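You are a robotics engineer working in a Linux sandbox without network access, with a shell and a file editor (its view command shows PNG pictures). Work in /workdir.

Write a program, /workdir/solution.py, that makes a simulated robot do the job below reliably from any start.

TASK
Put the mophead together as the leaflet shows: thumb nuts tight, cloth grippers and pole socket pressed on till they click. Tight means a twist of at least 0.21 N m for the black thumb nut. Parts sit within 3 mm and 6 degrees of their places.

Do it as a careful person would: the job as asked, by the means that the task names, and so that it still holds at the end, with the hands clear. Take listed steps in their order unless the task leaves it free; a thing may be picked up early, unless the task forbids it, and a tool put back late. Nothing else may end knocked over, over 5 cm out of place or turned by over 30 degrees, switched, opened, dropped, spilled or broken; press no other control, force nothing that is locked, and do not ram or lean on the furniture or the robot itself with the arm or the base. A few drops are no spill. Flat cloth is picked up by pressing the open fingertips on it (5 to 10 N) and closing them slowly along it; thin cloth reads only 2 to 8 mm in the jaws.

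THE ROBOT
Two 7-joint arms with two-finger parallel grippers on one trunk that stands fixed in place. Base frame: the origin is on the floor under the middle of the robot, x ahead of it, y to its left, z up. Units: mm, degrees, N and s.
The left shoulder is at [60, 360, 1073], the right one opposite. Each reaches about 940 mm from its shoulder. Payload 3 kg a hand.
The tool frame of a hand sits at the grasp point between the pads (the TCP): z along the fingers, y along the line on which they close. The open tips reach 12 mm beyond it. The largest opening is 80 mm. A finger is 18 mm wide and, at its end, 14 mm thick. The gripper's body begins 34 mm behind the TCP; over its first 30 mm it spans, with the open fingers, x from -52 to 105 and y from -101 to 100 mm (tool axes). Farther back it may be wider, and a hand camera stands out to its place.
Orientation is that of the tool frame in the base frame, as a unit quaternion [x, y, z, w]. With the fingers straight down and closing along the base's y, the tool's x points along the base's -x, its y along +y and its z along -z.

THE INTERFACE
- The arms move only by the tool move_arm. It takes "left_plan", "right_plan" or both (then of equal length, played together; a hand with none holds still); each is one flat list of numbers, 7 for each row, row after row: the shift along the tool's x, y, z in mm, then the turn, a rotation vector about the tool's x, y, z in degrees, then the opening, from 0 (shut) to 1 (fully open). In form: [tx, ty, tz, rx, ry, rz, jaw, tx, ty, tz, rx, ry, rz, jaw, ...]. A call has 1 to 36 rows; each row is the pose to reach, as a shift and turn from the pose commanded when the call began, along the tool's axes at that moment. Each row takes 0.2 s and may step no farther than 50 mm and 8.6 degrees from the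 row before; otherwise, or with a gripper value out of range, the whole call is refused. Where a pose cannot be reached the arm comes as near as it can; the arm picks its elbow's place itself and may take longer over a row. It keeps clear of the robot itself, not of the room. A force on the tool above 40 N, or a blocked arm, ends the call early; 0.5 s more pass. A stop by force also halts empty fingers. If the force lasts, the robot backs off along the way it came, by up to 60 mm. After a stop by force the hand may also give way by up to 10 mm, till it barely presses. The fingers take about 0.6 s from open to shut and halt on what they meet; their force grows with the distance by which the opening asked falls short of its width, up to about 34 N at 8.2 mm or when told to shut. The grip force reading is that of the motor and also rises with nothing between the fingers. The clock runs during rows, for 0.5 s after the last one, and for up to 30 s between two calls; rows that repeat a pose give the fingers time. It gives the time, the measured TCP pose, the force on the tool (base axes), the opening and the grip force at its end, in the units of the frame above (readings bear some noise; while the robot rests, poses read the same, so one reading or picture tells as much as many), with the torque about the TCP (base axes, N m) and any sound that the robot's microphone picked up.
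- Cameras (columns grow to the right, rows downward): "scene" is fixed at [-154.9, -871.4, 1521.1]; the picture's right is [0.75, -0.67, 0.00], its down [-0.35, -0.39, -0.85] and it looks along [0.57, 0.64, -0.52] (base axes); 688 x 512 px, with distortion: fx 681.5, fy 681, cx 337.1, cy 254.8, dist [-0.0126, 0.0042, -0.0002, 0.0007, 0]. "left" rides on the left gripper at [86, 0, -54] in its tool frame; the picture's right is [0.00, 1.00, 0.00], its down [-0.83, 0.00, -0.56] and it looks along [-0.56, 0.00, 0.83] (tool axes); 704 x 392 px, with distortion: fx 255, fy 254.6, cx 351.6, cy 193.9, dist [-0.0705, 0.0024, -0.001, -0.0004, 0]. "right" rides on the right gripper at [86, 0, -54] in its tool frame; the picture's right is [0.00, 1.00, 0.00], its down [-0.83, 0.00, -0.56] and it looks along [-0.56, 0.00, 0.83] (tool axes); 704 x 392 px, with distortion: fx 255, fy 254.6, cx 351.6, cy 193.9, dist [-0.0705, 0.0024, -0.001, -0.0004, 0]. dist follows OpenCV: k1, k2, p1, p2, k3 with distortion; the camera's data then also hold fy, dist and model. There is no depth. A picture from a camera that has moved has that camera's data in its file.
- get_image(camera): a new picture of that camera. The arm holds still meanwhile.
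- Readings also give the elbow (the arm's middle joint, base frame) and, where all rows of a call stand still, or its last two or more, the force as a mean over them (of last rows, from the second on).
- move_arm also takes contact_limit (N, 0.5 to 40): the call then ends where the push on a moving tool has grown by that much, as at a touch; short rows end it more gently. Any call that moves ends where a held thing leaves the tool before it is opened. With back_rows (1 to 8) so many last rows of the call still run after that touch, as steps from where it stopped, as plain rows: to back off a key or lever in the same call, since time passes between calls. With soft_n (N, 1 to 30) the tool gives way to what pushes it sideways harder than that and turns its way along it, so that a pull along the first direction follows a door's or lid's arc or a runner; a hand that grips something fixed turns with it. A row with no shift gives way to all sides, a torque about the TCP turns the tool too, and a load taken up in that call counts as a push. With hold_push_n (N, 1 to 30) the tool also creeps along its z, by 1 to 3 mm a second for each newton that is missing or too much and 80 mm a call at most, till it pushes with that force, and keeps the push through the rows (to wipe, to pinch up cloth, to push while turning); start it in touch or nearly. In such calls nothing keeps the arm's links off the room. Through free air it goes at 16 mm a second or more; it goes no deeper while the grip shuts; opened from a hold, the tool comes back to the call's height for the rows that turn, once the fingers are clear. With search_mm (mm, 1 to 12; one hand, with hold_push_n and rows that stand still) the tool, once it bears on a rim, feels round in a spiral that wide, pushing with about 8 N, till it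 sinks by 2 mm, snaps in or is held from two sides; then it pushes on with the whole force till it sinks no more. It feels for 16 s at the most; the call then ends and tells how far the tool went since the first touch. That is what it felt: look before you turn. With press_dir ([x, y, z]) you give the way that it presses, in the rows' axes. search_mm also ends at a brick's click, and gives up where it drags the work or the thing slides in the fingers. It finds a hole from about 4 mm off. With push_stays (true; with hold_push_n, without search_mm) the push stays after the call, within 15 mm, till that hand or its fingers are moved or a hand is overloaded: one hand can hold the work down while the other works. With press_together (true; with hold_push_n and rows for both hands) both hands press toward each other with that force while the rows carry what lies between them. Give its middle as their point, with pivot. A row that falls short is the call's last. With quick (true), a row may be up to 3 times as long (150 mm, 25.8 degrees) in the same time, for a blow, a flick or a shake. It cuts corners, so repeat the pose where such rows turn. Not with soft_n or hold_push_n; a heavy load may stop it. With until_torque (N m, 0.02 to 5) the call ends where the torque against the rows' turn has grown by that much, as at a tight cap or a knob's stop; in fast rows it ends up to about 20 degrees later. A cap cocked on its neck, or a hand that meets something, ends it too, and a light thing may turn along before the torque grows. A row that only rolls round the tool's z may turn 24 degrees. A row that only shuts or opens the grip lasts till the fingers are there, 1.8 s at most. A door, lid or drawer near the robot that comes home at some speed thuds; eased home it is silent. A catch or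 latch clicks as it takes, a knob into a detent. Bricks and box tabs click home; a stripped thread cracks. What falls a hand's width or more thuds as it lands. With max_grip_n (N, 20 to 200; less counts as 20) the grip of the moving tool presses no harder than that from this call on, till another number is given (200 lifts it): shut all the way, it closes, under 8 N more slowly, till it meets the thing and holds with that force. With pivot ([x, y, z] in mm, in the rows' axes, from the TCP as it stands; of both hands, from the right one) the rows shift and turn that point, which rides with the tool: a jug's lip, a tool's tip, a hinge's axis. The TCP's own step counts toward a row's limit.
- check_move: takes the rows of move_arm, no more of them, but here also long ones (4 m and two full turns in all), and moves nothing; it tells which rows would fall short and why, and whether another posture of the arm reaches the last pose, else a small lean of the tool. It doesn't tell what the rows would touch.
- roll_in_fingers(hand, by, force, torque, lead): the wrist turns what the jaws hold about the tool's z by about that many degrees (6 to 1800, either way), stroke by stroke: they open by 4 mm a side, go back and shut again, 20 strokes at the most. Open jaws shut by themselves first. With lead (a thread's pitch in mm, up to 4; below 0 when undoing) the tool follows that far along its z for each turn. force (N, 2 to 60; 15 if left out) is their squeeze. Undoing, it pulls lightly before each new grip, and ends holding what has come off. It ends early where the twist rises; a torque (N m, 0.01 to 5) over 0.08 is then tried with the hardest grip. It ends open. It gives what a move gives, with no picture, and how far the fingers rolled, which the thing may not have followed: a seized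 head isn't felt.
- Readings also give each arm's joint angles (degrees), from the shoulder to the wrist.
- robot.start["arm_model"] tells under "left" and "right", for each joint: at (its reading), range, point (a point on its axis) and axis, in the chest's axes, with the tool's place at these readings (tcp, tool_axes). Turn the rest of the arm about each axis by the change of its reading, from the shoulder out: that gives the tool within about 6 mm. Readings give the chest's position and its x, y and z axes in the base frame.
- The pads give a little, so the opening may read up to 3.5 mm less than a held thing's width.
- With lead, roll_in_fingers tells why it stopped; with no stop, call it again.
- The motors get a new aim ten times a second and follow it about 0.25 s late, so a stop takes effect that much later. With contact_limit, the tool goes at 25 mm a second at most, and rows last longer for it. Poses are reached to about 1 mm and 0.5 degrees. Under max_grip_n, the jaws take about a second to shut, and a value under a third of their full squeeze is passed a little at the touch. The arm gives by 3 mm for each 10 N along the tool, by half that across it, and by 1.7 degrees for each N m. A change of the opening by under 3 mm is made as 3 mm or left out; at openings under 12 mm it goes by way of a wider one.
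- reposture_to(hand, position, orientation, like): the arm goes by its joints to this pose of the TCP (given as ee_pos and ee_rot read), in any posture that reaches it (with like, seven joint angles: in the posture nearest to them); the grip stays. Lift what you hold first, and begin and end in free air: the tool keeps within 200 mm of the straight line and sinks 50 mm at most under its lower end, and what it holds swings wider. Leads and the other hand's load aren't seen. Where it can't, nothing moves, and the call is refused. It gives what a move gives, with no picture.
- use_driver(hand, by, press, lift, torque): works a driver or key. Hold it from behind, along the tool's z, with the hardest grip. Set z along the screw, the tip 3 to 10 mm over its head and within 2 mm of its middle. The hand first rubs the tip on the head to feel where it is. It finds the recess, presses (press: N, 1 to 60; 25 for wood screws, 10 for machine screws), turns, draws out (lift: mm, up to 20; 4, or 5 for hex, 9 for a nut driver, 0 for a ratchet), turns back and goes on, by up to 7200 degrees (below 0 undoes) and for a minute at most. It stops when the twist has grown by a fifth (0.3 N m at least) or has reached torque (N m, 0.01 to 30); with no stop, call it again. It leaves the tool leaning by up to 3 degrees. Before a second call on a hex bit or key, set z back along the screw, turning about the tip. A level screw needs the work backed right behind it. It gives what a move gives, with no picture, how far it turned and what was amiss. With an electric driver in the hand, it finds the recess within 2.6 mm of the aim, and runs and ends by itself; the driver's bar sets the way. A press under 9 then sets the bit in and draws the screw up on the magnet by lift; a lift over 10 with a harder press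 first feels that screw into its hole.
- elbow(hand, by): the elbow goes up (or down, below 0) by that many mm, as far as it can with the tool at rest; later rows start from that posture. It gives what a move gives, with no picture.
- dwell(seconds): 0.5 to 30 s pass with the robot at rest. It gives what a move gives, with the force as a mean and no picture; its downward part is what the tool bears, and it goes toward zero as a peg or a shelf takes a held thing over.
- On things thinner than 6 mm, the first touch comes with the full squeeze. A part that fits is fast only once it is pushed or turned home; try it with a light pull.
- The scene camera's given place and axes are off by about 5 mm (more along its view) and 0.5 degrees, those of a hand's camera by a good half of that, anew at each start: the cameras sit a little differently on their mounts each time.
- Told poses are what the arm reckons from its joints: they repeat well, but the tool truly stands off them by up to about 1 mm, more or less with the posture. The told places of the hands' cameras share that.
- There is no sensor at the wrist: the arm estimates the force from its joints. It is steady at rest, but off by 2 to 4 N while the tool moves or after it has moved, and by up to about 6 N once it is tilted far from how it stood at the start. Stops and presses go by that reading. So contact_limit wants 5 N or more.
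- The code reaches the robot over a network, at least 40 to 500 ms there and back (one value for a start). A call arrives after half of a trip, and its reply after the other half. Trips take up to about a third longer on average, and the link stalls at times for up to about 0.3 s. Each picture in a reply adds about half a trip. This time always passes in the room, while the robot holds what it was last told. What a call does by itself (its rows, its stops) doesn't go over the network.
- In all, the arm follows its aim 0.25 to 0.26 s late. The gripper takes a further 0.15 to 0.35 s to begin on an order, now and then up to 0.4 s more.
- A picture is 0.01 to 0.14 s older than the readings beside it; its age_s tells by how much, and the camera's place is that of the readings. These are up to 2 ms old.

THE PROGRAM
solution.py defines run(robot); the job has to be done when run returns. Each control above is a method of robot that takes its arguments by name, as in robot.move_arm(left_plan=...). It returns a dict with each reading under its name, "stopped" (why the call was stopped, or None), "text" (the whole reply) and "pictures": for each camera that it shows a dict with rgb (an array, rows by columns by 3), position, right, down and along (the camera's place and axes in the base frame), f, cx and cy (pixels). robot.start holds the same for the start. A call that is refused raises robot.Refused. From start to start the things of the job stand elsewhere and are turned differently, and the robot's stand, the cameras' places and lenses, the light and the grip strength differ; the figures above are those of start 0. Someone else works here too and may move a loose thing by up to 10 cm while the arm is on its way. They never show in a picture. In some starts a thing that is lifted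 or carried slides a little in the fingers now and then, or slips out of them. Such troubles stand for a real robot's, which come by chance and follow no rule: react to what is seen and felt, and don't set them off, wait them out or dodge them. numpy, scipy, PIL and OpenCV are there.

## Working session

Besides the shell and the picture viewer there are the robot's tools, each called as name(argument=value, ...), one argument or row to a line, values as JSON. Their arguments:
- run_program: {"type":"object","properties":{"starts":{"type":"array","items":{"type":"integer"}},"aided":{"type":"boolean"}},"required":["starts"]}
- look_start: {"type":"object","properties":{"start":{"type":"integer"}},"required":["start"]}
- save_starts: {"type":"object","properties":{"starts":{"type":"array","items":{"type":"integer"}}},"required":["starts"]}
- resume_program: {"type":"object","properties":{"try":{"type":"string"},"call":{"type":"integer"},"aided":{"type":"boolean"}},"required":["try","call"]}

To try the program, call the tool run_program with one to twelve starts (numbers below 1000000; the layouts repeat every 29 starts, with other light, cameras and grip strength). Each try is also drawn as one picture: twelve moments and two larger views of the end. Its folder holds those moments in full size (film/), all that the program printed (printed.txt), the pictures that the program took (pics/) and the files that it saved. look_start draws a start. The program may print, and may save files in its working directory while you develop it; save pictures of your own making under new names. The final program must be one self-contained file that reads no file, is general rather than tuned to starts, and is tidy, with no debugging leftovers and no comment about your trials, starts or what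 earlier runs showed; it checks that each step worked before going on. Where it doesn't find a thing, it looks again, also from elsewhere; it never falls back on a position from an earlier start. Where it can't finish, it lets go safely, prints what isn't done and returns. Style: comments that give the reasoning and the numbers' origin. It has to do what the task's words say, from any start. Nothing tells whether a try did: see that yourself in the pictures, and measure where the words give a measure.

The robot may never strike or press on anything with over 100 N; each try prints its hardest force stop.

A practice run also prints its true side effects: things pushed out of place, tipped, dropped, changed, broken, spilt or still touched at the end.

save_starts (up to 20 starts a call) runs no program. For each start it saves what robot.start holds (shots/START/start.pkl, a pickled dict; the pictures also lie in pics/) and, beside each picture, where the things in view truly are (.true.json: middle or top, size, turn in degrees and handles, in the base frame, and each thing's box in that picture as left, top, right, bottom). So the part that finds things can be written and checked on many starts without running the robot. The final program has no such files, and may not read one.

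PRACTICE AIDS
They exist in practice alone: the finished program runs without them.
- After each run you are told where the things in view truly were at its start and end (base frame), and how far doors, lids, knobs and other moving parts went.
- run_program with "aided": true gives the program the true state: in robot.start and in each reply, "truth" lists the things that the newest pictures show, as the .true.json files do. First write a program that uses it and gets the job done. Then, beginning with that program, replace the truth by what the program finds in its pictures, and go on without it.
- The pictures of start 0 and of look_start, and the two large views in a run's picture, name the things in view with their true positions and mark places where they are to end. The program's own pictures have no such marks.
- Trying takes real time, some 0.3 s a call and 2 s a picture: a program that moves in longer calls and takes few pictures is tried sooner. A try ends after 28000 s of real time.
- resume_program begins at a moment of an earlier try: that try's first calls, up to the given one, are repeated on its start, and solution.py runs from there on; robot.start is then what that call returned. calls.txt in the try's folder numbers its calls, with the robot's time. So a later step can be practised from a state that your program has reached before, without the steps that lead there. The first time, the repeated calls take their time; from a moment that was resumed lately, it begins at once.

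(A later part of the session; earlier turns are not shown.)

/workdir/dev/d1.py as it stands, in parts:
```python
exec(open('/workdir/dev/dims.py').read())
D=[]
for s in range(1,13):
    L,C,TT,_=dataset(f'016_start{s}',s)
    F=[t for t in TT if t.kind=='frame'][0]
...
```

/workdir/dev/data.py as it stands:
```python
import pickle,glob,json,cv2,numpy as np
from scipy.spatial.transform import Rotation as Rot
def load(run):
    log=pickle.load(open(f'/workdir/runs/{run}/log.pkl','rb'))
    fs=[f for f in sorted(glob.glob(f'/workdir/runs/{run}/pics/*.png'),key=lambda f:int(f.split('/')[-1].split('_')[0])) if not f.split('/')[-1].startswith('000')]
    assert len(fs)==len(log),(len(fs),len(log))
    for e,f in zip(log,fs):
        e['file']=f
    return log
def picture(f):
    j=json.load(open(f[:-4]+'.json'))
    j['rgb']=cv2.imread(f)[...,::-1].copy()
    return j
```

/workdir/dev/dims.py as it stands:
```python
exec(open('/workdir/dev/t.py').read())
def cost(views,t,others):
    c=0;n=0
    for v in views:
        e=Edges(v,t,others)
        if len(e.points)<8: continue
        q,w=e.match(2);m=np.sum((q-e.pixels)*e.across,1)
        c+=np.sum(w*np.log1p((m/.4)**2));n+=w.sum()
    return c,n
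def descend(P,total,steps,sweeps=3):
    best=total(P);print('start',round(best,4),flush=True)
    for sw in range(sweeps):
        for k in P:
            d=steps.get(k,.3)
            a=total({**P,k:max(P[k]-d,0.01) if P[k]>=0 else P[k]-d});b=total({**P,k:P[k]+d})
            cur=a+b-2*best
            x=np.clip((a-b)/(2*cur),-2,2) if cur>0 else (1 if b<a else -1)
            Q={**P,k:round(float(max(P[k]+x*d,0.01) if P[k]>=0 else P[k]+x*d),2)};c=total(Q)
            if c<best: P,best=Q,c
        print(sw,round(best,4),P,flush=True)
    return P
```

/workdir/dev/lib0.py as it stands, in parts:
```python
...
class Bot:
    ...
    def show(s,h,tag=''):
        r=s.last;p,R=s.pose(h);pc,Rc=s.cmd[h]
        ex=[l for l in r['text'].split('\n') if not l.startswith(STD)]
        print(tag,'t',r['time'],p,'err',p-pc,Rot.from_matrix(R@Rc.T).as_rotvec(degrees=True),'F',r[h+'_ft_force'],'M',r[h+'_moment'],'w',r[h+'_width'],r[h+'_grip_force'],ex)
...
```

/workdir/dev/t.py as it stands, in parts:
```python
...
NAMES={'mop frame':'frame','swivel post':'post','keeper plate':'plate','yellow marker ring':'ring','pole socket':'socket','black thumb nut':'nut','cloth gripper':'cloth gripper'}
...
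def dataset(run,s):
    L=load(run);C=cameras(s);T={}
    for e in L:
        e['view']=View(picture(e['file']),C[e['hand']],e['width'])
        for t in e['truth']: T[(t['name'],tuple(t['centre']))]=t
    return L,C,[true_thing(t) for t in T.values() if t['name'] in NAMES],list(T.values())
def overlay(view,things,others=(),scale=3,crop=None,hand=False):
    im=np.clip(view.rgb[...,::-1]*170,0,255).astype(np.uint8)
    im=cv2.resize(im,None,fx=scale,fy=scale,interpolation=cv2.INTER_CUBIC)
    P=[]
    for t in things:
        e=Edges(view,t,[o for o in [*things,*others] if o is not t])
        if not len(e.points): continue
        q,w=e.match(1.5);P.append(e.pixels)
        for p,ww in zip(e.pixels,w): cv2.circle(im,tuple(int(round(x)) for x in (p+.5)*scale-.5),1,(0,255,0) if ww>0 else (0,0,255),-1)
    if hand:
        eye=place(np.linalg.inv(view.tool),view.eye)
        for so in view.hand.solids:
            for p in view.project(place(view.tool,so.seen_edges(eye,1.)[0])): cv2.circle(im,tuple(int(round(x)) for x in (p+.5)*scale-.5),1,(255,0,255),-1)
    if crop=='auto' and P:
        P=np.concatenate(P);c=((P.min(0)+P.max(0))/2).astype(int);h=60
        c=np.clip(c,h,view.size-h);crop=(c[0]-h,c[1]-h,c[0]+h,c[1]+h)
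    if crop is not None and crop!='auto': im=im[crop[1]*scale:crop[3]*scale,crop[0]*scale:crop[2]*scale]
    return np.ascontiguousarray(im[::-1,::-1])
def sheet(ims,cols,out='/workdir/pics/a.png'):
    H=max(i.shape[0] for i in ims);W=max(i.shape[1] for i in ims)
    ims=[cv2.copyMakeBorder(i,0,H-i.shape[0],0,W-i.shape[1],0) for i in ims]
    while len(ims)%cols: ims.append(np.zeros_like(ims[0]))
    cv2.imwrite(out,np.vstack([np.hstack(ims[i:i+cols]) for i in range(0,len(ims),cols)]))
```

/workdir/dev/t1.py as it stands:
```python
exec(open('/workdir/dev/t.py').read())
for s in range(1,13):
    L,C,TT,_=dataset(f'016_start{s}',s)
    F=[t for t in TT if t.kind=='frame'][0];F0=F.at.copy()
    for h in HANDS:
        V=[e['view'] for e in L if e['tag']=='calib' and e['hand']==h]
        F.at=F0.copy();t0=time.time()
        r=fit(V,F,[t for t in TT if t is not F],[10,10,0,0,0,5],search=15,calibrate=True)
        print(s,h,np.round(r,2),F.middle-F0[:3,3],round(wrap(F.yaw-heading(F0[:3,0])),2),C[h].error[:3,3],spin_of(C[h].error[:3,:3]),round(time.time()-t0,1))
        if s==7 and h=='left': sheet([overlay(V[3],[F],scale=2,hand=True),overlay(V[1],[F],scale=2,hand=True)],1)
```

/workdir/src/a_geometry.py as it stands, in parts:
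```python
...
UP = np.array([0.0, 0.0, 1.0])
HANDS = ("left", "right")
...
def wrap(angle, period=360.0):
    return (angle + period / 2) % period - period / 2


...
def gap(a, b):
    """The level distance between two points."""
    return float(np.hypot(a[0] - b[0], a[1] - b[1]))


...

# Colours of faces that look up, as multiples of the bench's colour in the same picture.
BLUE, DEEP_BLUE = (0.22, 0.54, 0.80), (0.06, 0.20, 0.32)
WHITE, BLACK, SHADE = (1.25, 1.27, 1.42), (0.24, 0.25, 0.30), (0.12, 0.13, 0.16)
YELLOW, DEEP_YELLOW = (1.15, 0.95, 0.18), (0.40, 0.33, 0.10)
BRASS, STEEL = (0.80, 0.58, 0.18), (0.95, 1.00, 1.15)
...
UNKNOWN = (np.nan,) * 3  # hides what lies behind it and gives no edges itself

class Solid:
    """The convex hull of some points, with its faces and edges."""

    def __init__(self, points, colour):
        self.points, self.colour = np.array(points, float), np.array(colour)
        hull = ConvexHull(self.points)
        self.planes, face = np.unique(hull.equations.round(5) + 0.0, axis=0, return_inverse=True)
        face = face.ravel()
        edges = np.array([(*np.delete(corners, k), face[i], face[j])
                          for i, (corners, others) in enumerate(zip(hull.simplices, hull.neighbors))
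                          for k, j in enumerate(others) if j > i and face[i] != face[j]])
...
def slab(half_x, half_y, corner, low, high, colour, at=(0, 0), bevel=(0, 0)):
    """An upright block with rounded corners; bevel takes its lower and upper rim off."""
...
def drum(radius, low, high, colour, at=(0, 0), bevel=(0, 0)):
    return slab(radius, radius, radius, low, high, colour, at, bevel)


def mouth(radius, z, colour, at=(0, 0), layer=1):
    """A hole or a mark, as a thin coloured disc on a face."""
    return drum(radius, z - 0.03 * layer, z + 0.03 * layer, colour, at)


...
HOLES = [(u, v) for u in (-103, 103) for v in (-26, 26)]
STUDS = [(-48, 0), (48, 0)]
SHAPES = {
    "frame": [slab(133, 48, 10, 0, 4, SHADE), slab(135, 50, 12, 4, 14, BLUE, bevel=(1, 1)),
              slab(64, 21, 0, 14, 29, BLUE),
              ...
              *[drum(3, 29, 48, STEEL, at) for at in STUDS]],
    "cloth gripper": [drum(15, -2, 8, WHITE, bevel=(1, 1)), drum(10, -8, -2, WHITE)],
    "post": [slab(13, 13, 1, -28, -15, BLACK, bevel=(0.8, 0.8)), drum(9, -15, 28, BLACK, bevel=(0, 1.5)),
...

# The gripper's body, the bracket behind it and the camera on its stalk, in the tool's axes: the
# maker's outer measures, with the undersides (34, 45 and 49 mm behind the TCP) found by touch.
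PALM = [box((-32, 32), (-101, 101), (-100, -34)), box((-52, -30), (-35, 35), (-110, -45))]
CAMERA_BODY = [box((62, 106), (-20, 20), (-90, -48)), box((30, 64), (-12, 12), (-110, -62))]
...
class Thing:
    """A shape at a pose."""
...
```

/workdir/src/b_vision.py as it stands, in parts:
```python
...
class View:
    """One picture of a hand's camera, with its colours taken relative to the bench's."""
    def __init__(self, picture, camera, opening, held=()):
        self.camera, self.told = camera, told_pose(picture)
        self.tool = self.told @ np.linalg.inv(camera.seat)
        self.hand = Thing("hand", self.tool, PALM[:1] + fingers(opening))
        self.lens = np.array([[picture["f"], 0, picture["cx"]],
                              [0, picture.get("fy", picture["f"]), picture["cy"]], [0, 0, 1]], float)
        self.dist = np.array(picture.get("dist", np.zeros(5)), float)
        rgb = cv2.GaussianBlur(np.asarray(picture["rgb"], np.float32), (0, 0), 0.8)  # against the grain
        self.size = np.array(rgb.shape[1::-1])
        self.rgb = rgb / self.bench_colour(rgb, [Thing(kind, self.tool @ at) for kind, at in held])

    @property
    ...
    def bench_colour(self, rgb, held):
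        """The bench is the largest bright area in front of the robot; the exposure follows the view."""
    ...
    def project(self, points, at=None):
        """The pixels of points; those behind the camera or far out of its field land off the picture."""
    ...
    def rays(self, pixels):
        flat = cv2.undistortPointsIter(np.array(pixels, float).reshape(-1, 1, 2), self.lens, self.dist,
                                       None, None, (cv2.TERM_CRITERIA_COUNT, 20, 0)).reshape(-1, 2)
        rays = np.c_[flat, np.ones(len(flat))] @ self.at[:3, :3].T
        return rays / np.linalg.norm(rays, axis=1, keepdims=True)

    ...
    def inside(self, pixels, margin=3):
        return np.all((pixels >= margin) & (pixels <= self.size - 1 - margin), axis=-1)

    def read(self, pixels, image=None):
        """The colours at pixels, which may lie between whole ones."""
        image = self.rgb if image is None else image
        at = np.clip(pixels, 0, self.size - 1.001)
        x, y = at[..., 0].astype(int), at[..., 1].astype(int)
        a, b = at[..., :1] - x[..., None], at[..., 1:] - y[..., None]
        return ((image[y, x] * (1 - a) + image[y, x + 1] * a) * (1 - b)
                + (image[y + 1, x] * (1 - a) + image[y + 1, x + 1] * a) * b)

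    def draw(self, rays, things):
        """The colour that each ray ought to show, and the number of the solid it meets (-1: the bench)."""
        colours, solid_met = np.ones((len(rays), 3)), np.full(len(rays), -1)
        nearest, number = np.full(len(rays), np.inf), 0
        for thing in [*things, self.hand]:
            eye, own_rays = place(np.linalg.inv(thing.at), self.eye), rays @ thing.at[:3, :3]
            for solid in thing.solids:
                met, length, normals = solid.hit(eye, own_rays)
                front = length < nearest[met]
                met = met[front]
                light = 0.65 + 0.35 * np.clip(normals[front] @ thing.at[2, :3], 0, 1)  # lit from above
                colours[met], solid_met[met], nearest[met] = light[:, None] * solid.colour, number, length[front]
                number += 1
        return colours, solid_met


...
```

```bash
cd /workdir; python3 - <<'EOF'
import re
s=open('src/a_geometry.py').read()
a=s.index('    "frame": [');b=s.index('    "cloth gripper"')
s=s[:a]+'''    "frame": [slab(133, 48, 10, 0, 6, SHADE), slab(135.4, 50.3, 13, 6, 14.7, BLUE, bevel=(1.5, 0.8)),
              slab(63.8, 21, 0, 14.7, 28.5, BLUE),
              slab(13.55, 13.55, 0, 28, 28.53, DEEP_BLUE), slab(25.6, 5.5, 0, 28, 28.56, DEEP_BLUE),
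              *[mouth(10.8, 14.7, SHADE, at) for at in HOLES],
              *[drum(3, 28.5, 48, UNKNOWN, at) for at in STUDS]],
'''+s[b:]
open('src/a_geometry.py','w').write(s)
EOF
cat > dev/d2.py <<'EOF'
exec(open('/workdir/dev/dims.py').read())
D={}
for s in range(1,13):
    L,C,TT,_=dataset(f'016_start{s}',s)
    F=[t for t in TT if t.kind=='frame'][0]
    for h in HANDS:
        V=[e['view'] for e in L if e['tag']=='calib' and e['hand']==h]
        fit(V,F,[],[10,10,0,0,0,5],search=15,calibrate=True)
    for e in L:
        v=e['view']
        if e['tag']=='survey': continue
        for t in TT:
            if t.kind!='frame' and np.linalg.norm(t.middle-v.eye)<200 and v.inside(v.project(t.middle),30):
                u=Thing(t.kind,t.at.copy());o=[x for x in TT if x is not t]
                r=fit([v],u,o,[5,5,0,0,0,5 if t.kind in('post','plate','socket') else 0],search=6)
                if r[1]>30: D.setdefault(t.kind,[]).append((v,u,o,t,r))
def play(k): return [5,5,0,0,0,5 if k in('post','plate','socket') else 0]
def report(k):
    E=[];cols={}
    for v,u,o,t,_ in D[k]:
        r=fit([v],u,o,play(k));d=u.middle-t.middle;w=t.middle-v.eye;w[2]=0;w/=np.linalg.norm(w)
        E.append([d@w,d@np.cross(UP,w),wrap(u.yaw-t.yaw),r[0]])
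        px=v.project(u.middle)+np.mgrid[-60:60:2,-60:60:2].reshape(2,-1).T;px=px[v.inside(px)]
        c,i=v.draw(v.rays(px),[u,*o])
        for j in range(len(u.solids)):
            m=(i==j)&(c[:,0]>=u.solids[j].colour[0]*.97)
            if m.sum()>3: cols.setdefault(j,[]).append(np.median(v.read(px[m]),0))
    E=np.array(E);print(k,len(E),'mean',E.mean(0),'sd',E.std(0),'min share',E[:,3].min().round(2))
    for j in cols: print('   colour',j,np.median(cols[j],0),np.std(cols[j],0))
SH={
'cloth gripper':(lambda p:[drum(p['r'],p['lo'],8,WHITE,bevel=(p['b0'],p['b1'])),drum(10,-8,p['lo'],WHITE)],dict(r=15,lo=-2,b0=1,b1=1)),
'nut':(lambda p:[drum(p['r'],-6,6,BLACK,bevel=(p['b0'],p['b1'])),mouth(p['r1'],6,BRASS),mouth(p['r2'],6,SHADE,layer=2)],dict(r=14,b0=1,b1=1,r1=5,r2=3)),
'ring':(lambda p:[drum(p['r'],-6,6,YELLOW,bevel=(p['b0'],p['b1'])),mouth(p['r1'],6,DEEP_YELLOW)],dict(r=15,b0=.5,b1=.5,r1=10)),
'post':(lambda p:[slab(p['h'],p['h'],p['c'],-28,p['top'],BLACK,bevel=(min(p['b'],p['c']),)*2),drum(p['r'],p['top'],28,BLACK,bevel=(0,p['b1'])),Solid(drum(p['pr'],-p['pl'],p['pl'],BLACK).points[:,::-1]+(0,0,p['pz']),BLACK)],dict(h=13,c=1.2,b=.8,top=-15,r=9,b1=1.5,pr=4.8,pl=24.5,pz=-21.5)),
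'plate':(lambda p:[slab(p['hx'],p['hy'],p['c'],-4,4,WHITE,bevel=(p['b0'],p['b1'])),*[mouth(r,4,(.4,.35,.3),at) for r,at in[(p['r1'],(0,0)),(p['r2'],STUDS[0]),(p['r2'],STUDS[1])]]],dict(hx=64,hy=21,c=4,b0=1,b1=1,r1=10,r2=3.75)),
'socket':(lambda p:[drum(p['r'],-p['l'],p['l'],BLUE,bevel=(p['b'],p['b'])),mouth(p['r1'],-p['l'],SHADE),mouth(p['r2'],p['l'],SHADE)],dict(r=14,l=35,b=.5,r1=9.3,r2=11)),
}
for k in sys.argv[1:]:
    k=k.replace('_',' ');f,P=SH[k]
    def total(p):
        S=f(p);c=n=0
        for v,u,o,t,_ in D[k][:30]:
            u.solids=S;fit([v],u,[],play(k));a,b=cost([v],u,[]);c+=a;n+=b
        return c/n
    report(k);P=descend(P,total,{},2)
    for x in D[k]: x[1].solids=f(P)
    report(k)
EOF
export OMP_NUM_THREADS=1; (timeout 570 python3 dev/d2.py cloth_gripper nut ring > /tmp/o1 2>&1 &  timeout 570 python3 dev/d2.py post plate socket > /tmp/o2 2>&1; wait); cat /tmp/o1 /tmp/o2
```

```text
cloth gripper 54 mean [-0.7  -0.02  0.    0.68] sd [1.38 0.63 0.   0.12] min share 0.26
   colour 0 [1.04 1.08 1.16] [0.12 0.12 0.13]
start 0.8281
0 0.4266 {'r': 14.7, 'lo': -1.7, 'b0': 1.15, 'b1': 1.5}
1 0.4203 {'r': 14.7, 'lo': -1.65, 'b0': 1.15, 'b1': 1.64}
cloth gripper 54 mean [ 0.2  -0.01  0.    0.72] sd [1.68 0.63 0.   0.1 ] min share 0.27
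   colour 0 [1.05 1.08 1.16] [0.12 0.12 0.13]
nut 34 mean [-0.08  0.11  0.    1.  ] sd [0.59 0.58 0.   0.01] min share 0.97
   colour 0 [0.24 0.25 0.28] [0.06 0.06 0.07]
   colour 2 [0.52 0.44 0.22] [0.17 0.14 0.08]
   colour 4 [0.24 0.17 0.03] [0.09 0.07 0.04]
start 0.584
0 0.3967 {'r': 14.23, 'b0': 0.92, 'b1': 1, 'r1': 5.6, 'r2': 2.94}
1 0.305 {'r': 14.19, 'b0': 0.71, 'b1': 1.02, 'r1': 5.13, 'r2': 2.93}
nut 34 mean [-0.01  0.11  0.    1.  ] sd [0.59 0.58 0.   0.01] min share 0.98
   colour 0 [0.24 0.25 0.28] [0.06 0.06 0.07]
   colour 1 [0.52 0.44 0.22] [0.16 0.13 0.08]
   colour 2 [0.24 0.16 0.03] [0.09 0.07 0.04]
ring 19 mean [-0.39 -0.03  0.    0.89] sd [0.55 0.72 0.   0.04] min share 0.82
   colour 0 [1.01 0.85 0.27] [0.09 0.08 0.05]
   colour 2 [0.4  0.34 0.19] [0.06 0.05 0.05]
start 0.7022
0 0.6104 {'r': 14.99, 'b0': 0.5, 'b1': 0.36, 'r1': 9.62}
1 0.4495 {'r': 14.9, 'b0': 1.1, 'b1': 0.06, 'r1': 9.62}
ring 19 mean [-0.82 -0.01  0.    0.97] sd [0.52 0.73 0.   0.02] min share 0.93
   colour 0 [1.   0.85 0.27] [0.09 0.07 0.05]
   colour 1 [0.38 0.34 0.18] [0.06 0.05 0.06]
post 18 mean [0.5  0.2  0.25 0.85] sd [0.74 0.61 0.74 0.06] min share 0.65
   colour 0 [0.2  0.22 0.25] [0.02 0.02 0.03]
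   colour 1 [0.23 0.25 0.29] [0.04 0.04 0.04]
   colour 2 [0.26 0.27 0.31] [0.03 0.03 0.03]
start 0.9627
0 0.5757 {'h': 12.7, 'c': 1.36, 'b': 0.71, 'top': -15, 'r': 8.66, 'b1': 1.8, 'pr': 4.7, 'pl': 24.5, 'pz': -20.9}
1 0.3802 {'h': 12.66, 'c': 1.36, 'b': 0.8, 'top': -15, 'r': 8.74, 'b1': 2.37, 'pr': 4.77, 'pl': 23.9, 'pz': -20.3}
post 18 mean [0.12 0.18 0.27 0.95] sd [0.59 0.61 0.48 0.03] min share 0.89
   colour 0 [0.2  0.21 0.24] [0.03 0.03 0.03]
   colour 1 [0.23 0.25 0.29] [0.04 0.04 0.04]
   colour 2 [0.25 0.27 0.3 ] [0.04 0.04 0.04]
plate 24 mean [0.15 0.22 0.12 0.85] sd [0.54 0.66 0.4  0.07] min share 0.74
   colour 0 [1.06 1.09 1.18] [0.1  0.1  0.11]
   colour 4 [0.4  0.33 0.29] [0.07 0.07 0.07]
   colour 5 [0.4  0.42 0.44] [0.1  0.1  0.11]
   colour 6 [0.42 0.44 0.47] [0.07 0.07 0.08]
start 0.6615
0 0.4782 {'hx': 63.83, 'hy': 20.99, 'c': 4.3, 'b0': 0.7, 'b1': 1, 'r1': 9.4, 'r2': 3.15}
1 0.2928 {'hx': 64.13, 'hy': 21.02, 'c': 3.7, 'b0': 0.7, 'b1': 0.71, 'r1': 9.55, 'r2': 3.42}
plate 24 mean [-0.26  0.22  0.13  0.87] sd [0.54 0.65 0.38 0.07] min share 0.75
   colour 0 [1.06 1.09 1.17] [0.1  0.1  0.11]
   colour 1 [0.39 0.32 0.28] [0.07 0.06 0.07]
   colour 2 [0.31 0.33 0.36] [0.04 0.05 0.05]
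   colour 3 [0.46 0.47 0.5 ] [0.09 0.1  0.11]
socket 18 mean [ 0.25 -0.01  0.07  0.61] sd [0.87 0.75 0.55 0.16] min share 0.01
   colour 0 [0.33 0.52 0.72] [0.04 0.06 0.08]
start 0.9241
0 0.746 {'r': 13.41, 'l': 34.97, 'b': 1.1, 'r1': 9.01, 'r2': 10.7}
1 0.6628 {'r': 13.41, 'l': 35.22, 'b': 1.29, 'r1': 9.07, 'r2': 10.56}
socket 18 mean [ 0.81 -0.23  0.03  0.57] sd [1.16 1.26 0.41 0.16] min share 0.01
   colour 0 [0.33 0.52 0.72] [0.05 0.06 0.08]
```

```bash
cd /workdir; python3 - <<'EOF'
s=open('src/a_geometry.py').read()
a=s.index('    "cloth gripper"');b=s.index('}\n\n# The gripper')
s=s[:a]+'''    "cloth gripper": [drum(14.7, -1.7, 8, WHITE, bevel=(1.2, 1.5)), drum(10, -8, -1.7, WHITE)],
    "post": [slab(12.7, 12.7, 1.4, -28, -15, BLACK, bevel=(0.8, 0.8)), drum(8.8, -15, 28, BLACK, bevel=(0, 2.3)),
             Solid(drum(4.8, -24, 24, BLACK).points[:, ::-1] - (0, 0, 20.5), BLACK)],
    "plate": [slab(64.1, 21, 3.7, -4, 4, WHITE, bevel=(0.7, 0.7)),
              *[mouth(radius, z, (0.4, 0.35, 0.3), at) for z in (-4, 4)
                for radius, at in [(9.6, (0, 0)), (3.4, STUDS[0]), (3.4, STUDS[1])]]],
    "nut": [drum(14.2, -6, 6, BLACK, bevel=(0.8, 1)),
            *[mouth(5.1, z, BRASS) for z in (-6, 6)], *[mouth(2.9, z, SHADE, layer=2) for z in (-6, 6)]],
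    "ring": [drum(14.9, -6, 6, YELLOW, bevel=(0.5, 0.5)), *[mouth(9.6, z, DEEP_YELLOW) for z in (-6, 6)]],
    "socket": [drum(14, -35, 35, BLUE, bevel=(0.5, 0.5)), mouth(9.1, -35, SHADE), mouth(10.7, 35, SHADE)],
'''+s[b:]
open('src/a_geometry.py','w').write(s)
EOF
cat > dev/t2.py <<'EOF'
exec(open('/workdir/dev/t.py').read())
rows={}
for s in (1,2,3,5,7,8):
    L,C,TT,_=dataset(f'016_start{s}',s)
    F=[t for t in TT if t.kind=='frame'][0]
    for h in HANDS:
        V=[e['view'] for e in L if e['tag']=='calib' and e['hand']==h]
        fit(V,F,[],[10,10,0,0,0,5],search=15,calibrate=True)
    done=set()
    for e in L:
        if e['tag'] not in NAMES or e['tag'] in done: continue
        done.add(e['tag'])
        v=e['view'];k=NAMES[e['tag']]
        t=min([t for t in TT if t.kind==k],key=lambda t:gap(t.middle,v.tool[:3,3]))
        o=[x for x in TT if x is not t]
        r=fit([v],t,o,[5,5,0,0,0,5 if k in('post','plate','socket') else 0],search=6)
        if k in sys.argv[1:] or k[:5] in sys.argv[1:]: rows.setdefault(k,[]).append(overlay(v,[t],o,3,'auto')[30:-30,30:-30])
sheet(sum(rows.values(),[]),6)
EOF
python3 dev/t2.py cloth socket ring post
```

```text
(no output)
```

View /workdir/pics/a.png

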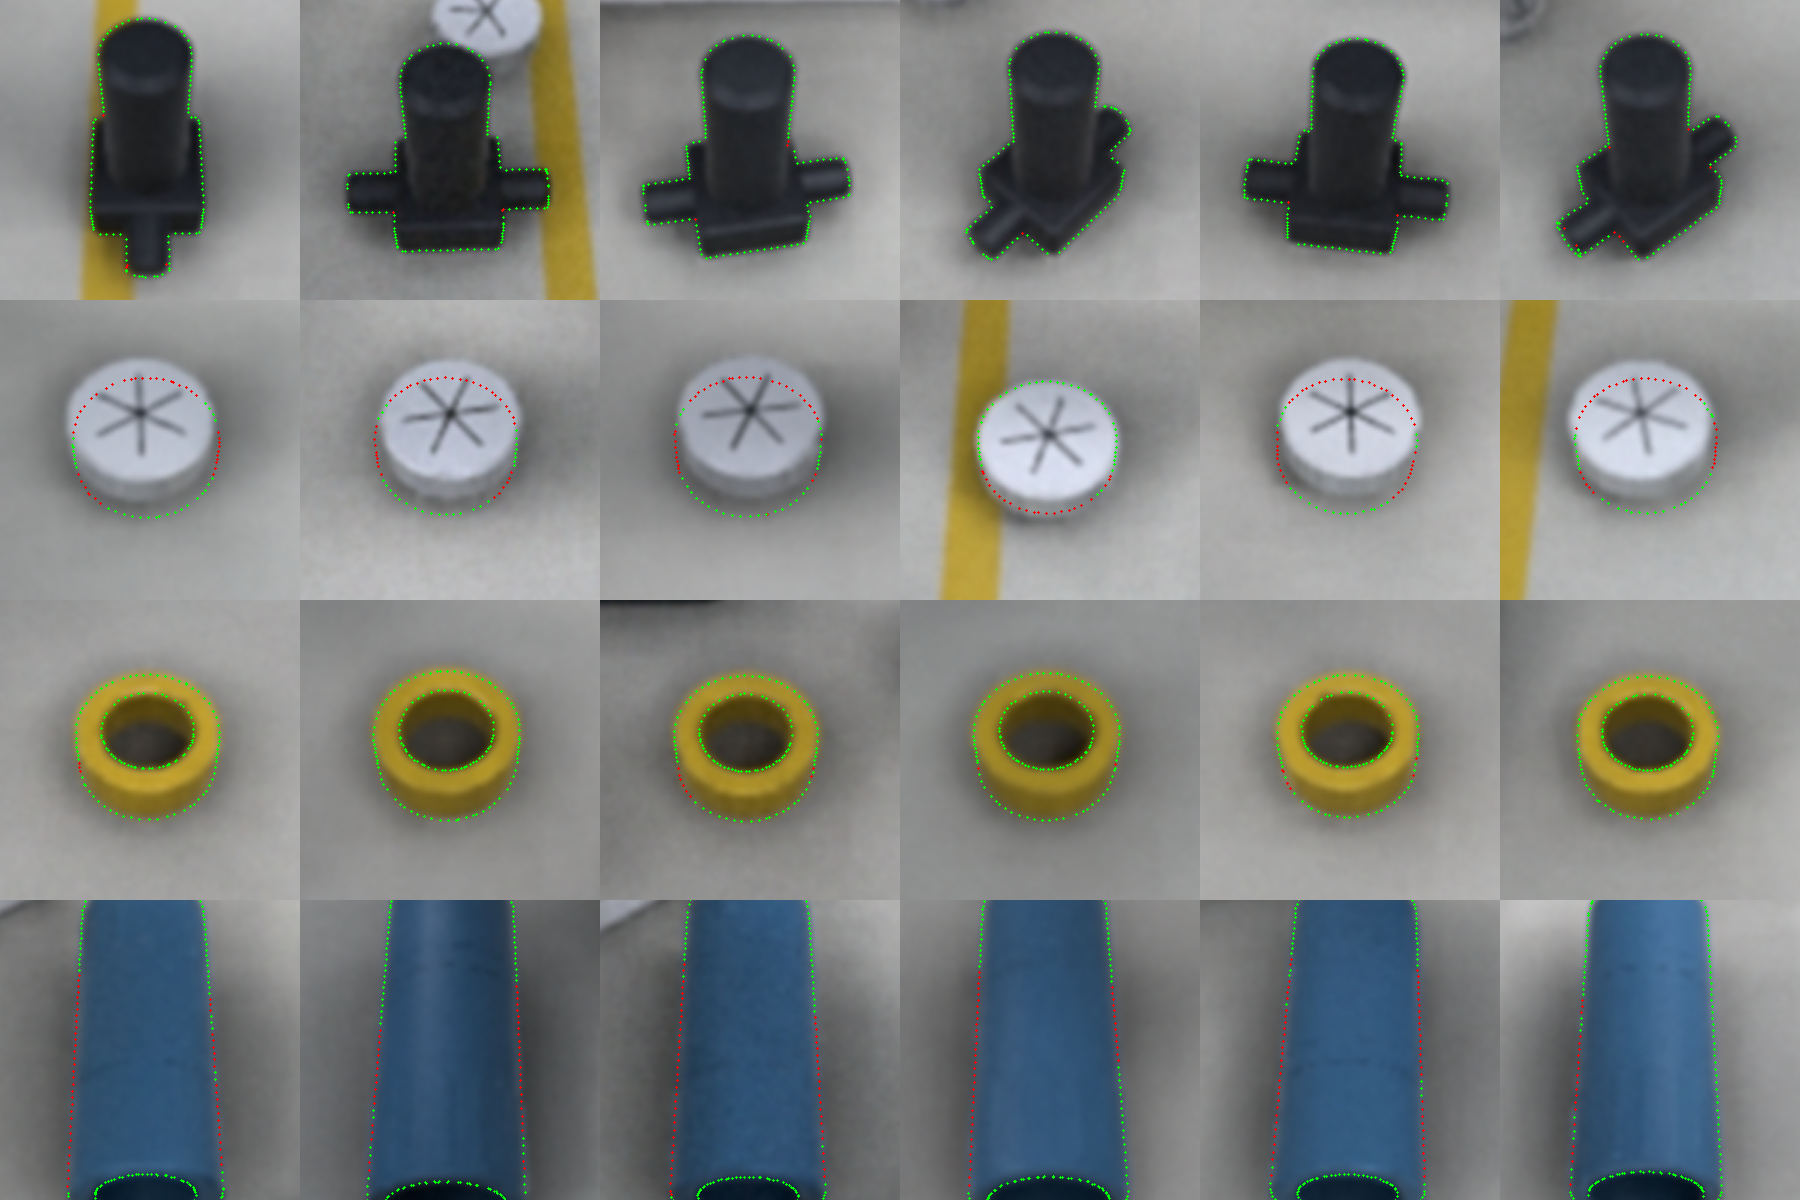

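```bash
cd /workdir; python3 - <<'EOF'
s=open('src/a_geometry.py').read()
a=s.index('# Colours of faces');b=s.index('\n\nclass Solid')
s=s[:a]+'''# Colours of faces that look up, as (brightness, blueness): see View. The bench is (1, 0) in full light
# and darker near things. Blueness does not change in a shadow, so it carries most edges.
BENCH_COLOUR = (0.8, 0.0)
BLUE, DEEP_BLUE = (0.52, 1.1), (0.2, 0.55)
WHITE, BLACK, SHADE = (1.1, 0.3), (0.25, 0.1), (0.13, 0.1)
YELLOW, DEEP_YELLOW, BRASS = (0.72, -1.85), (0.3, -0.5), (0.45, -0.9)
UNKNOWN = (np.nan, np.nan)  # hides what lies behind it and gives no edges itself
'''+s[b:]
s=s.replace("drum(14.7, -1.7, 8, WHITE, bevel=(1.2, 1.5))","drum(14.7, -1.7, 7.7, WHITE, bevel=(1.2, 0))")
s=s.replace("(0.4, 0.35, 0.3)","(0.4, 0)")
open('src/a_geometry.py','w').write(s)
s=open('src/b_vision.py').read()
s=s.replace('''        self.rgb = rgb / self.bench_colour(rgb, [Thing(kind, self.tool @ at) for kind, at in held])
''','''        rgb /= self.bench_colour(rgb, [Thing(kind, self.tool @ at) for kind, at in held])
        self.image = np.dstack([rgb.mean(axis=2), 2.5 * (rgb[..., 2] - rgb[..., 0])])
''')
s=s.replace('''    def read(self, pixels, image=None):
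        """The colours at pixels, which may lie between whole ones."""
        image = self.rgb if image is None else image
        at = np.clip(pixels, 0, self.size - 1.001)''','''    def read(self, pixels):
        """The colours at pixels, which may lie between whole ones."""
        image, at = self.image, np.clip(pixels, 0, self.size - 1.001)''')
s=s.replace("np.ones((len(rays), 3)), np.full","np.tile(BENCH_COLOUR, (len(rays), 1)), np.full")
open('src/b_vision.py','w').write(s)
s=open('dev/t.py').read()
s=s.replace("    im=np.clip(view.rgb[...,::-1]*170,0,255).astype(np.uint8)","    im=show(view.image)")
s=s.replace("def overlay(","def show(I):\n    l,b=I[...,0],I[...,1]/5\n    return np.clip(np.dstack([l+b,l,l-b])*170,0,255).astype(np.uint8)\ndef overlay(")
open('dev/t.py','w').write(s)
s=open('dev/d2.py').read()
s=s.replace("(.4,.35,.3)","(.4,0)").replace("drum(p['r'],p['lo'],8,WHITE,bevel=(p['b0'],p['b1']))","drum(p['r'],p['lo'],7.7,WHITE,bevel=(p['b0'],0))").replace("dict(r=15,lo=-2,b0=1,b1=1)","dict(r=14.7,lo=-2,b0=1)")
open('dev/d2.py','w').write(s)
EOF
python3 dev/t2.py cloth socket plate; python3 dev/t1.py | tail -8; python3 dev/t2.py cloth socket plate; for r in 005 006 007 009 011 012; do echo $r $(ls runs/${r}_start0/pics/*.png | xargs -n1 basename | tr '\n' ' '); done
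```

```text
9 left [   0.95 3076.  ] [-0.42 -0.3   0.  ] -0.3 [0.43 0.47 0.35] [-0.08 -0.03  0.04] 0.2
9 right [   0.95 3105.  ] [-0.57  1.06  0.  ] -0.62 [ 0.35 -0.83  0.15] [-0.27 -0.28 -0.03] 0.2
10 left [   0.95 3046.  ] [-0.07 -0.04  0.  ] 0.12 [1.63 1.8  0.61] [-0.54 -0.14 -0.23] 0.2
10 right [   0.95 3055.  ] [ 0.3  -0.46  0.  ] -0.1 [ 0.16  1.68 -1.98] [-0.16  0.04  0.21] 0.2
11 left [   0.95 3181.  ] [ 0.48 -0.23  0.  ] 0.2 [ 1.46 -0.58  7.6 ] [-0.18 -0.02 -0.32] 0.2
11 right [   0.94 3084.  ] [ 0.84 -0.36  0.  ] 0.32 [-0.81  1.14 -0.78] [ 0.01  0.05 -0.01] 0.2
12 left [   0.95 3190.  ] [-1.04  0.31  0.  ] -0.05 [ 0.63 -0.96  9.29] [-0.18  0.57 -0.04] 0.2
12 right [   0.95 3017.  ] [-0.46 -0.67  0.  ] -0.28 [1.86 2.32 0.09] [-0.13 -0.02  0.  ] 0.2
005 000_left.png 000_right.png 000_scene.png 020_left.png 025_left.png 029_left.png 032_left.png 034_left.png 036_left.png 041_left.png 043_left.png 045_left.png 048_left.png 052_left.png
006 000_left.png 000_right.png 000_scene.png 003_left.png 011_left.png 014_left.png 022_left.png 029_left.png 033_left.png 040_left.png 048_left.png 050_left.png 058_left.png 065_left.png 068_left.png 076_left.png 079_left.png 081_left.png 083_left.png 085_left.png 088_left.png 091_left.png 095_left.png
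007 096_left.png 100_right.png 103_right.png 105_right.png 107_right.png 109_right.png 111_right.png 114_right.png 116_right.png 119_right.png 123_right.png 125_right.png 127_right.png 129_right.png 132_right.png 134_right.png
009 097_left.png 101_right.png 103_right.png 105_right.png 107_right.png 110_right.png 112_right.png 114_right.png 117_right.png 120_right.png 124_right.png 126_right.png 128_right.png 130_right.png 132_right.png 135_right.png 138_right.png 139_right.png 142_right.png 143_right.png 146_right.png 147_right.png 150_right.png 151_right.png 154_right.png 155_right.png
011 192_left.png 193_scene.png 204_right.png 206_right.png 208_right.png 211_right.png 212_right.png 217_right.png 219_right.png 221_right.png 223_right.png 225_right.png 227_right.png 230_right.png 232_right.png 234_right.png 236_right.png 238_right.png 240_right.png 241_right.png 246_right.png 248_right.png 251_right.png 253_right.png 255_right.png 257_right.png 258_right.png 263_right.png 264_right.png
012 265_right.png 272_right.png 274_right.png 276_right.png 278_right.png 280_right.png 282_right.png 285_right.png
```

View /workdir/pics/a.png

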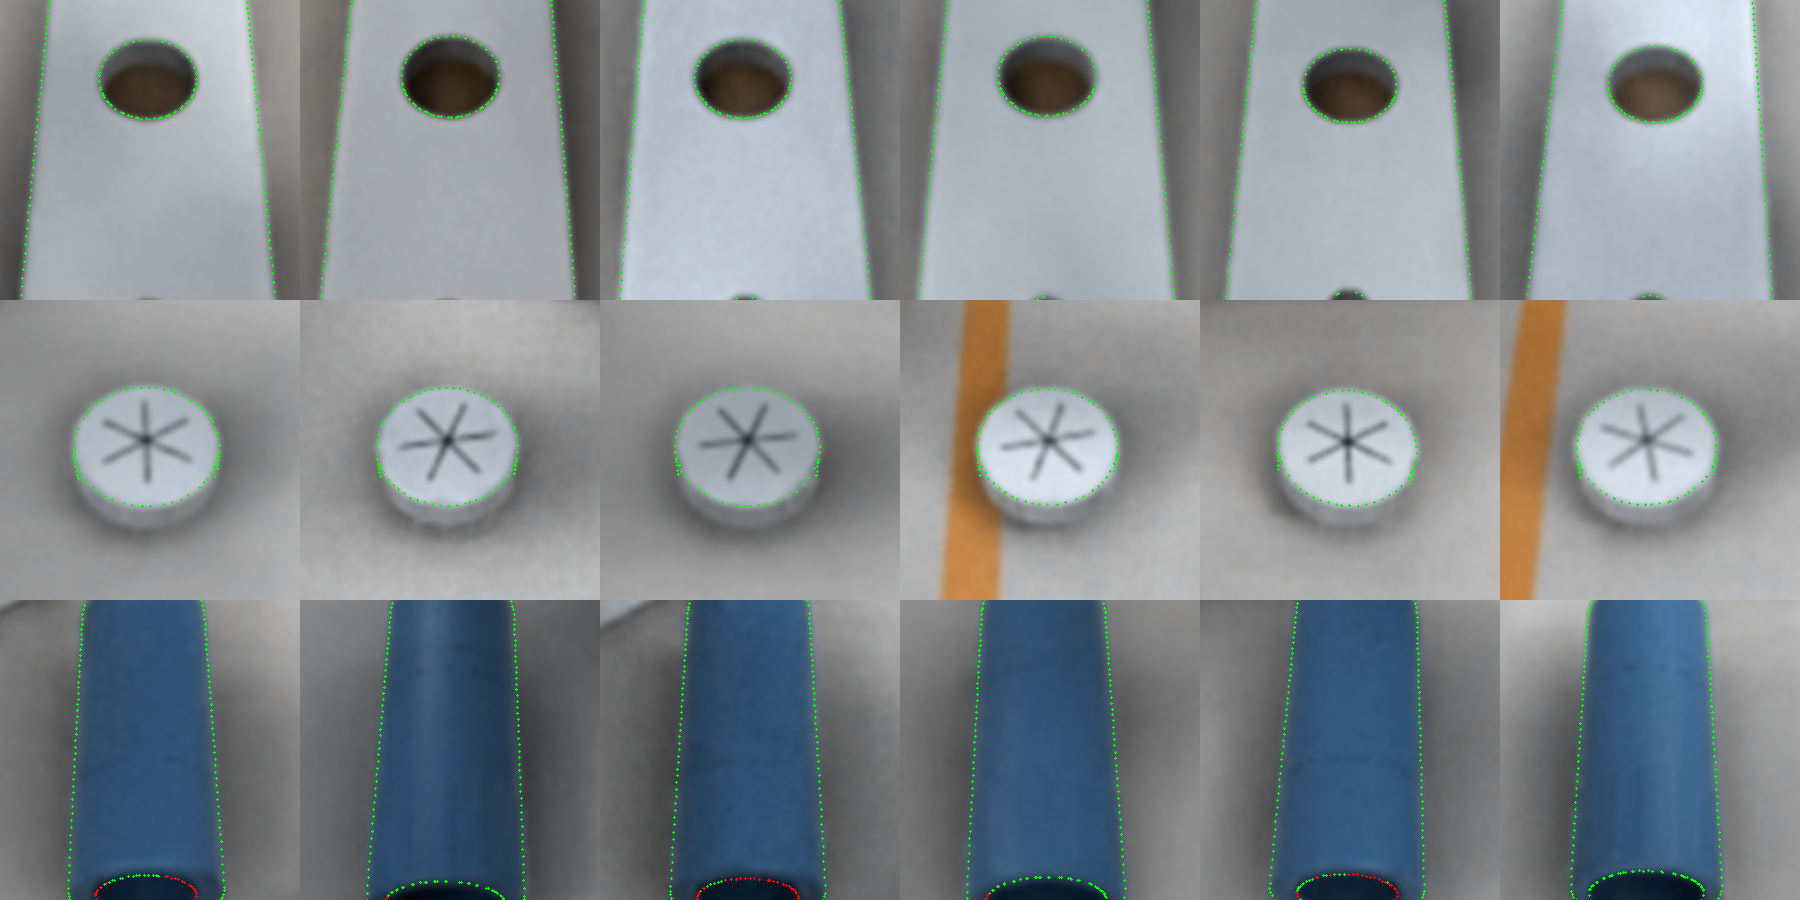

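```bash
cd /workdir; sed -i 's/mouth(9.1, -35, SHADE), mouth(10.7, 35, SHADE)/mouth(9.1, -35, BORE), mouth(10.7, 35, BORE)/; s/^BLUE, DEEP_BLUE = (0.52, 1.1), (0.2, 0.55)/BLUE, DEEP_BLUE, BORE = (0.52, 1.1), (0.2, 0.55), (0.12, 0.45)/' src/a_geometry.py
cat > dev/t3.py <<'EOF'
exec(open('/workdir/dev/t.py').read())
ims=[]
for s in (1,2,5,6,9,11):
    L,C,TT,raw=dataset(f'016_start{s}',s)
    v=L[2]['view'];I=v.image
    f=[t for t in raw if t['name']=='new filter'][0]
    c=v.project(np.array(f['centre'],float)).astype(int)
    sl=np.s_[max(c[1]-80,0):c[1]+80,c[0]-110:c[0]+110]
    g=np.hypot(cv2.Sobel(I[...,0],-1,1,0),cv2.Sobel(I[...,0],-1,0,1))/8
    ims.append(np.hstack([np.clip(I[...,0][sl]*200,0,255),np.clip(128+I[...,1][sl]*300,0,255),np.clip(cv2.blur(g,(5,5))[sl]*5000,0,255)]).astype(np.uint8)[::-1])
    v=L[3]['view'];print(s,'floor',v.read(v.project(np.array([[600,-700,0.],[400,-900,0]]))).ravel(), 'leaflet',v.read(v.project(np.array([t for t in raw if 'mophead' in t['name']][0]['centre'])+[-92,0,-127])))
sheet([cv2.resize(i,None,fx=1.4,fy=1.4) for i in ims],2)
EOF
python3 dev/t3.py
```

```text
1 floor [0.67 0.42 0.62 0.41] leaflet [0.99 0.11]
2 floor [0.66 0.43 0.6  0.42] leaflet [1.11 0.16]
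5 floor [1.11 0.   0.69 0.45] leaflet [1.01 0.14]
6 floor [0.63 0.4  0.63 0.43] leaflet [0.9  0.16]
9 floor [0.71 0.46 0.69 0.47] leaflet [1.02 0.14]
11 floor [1.04 0.02 0.63 0.43] leaflet [0.99 0.14]
```

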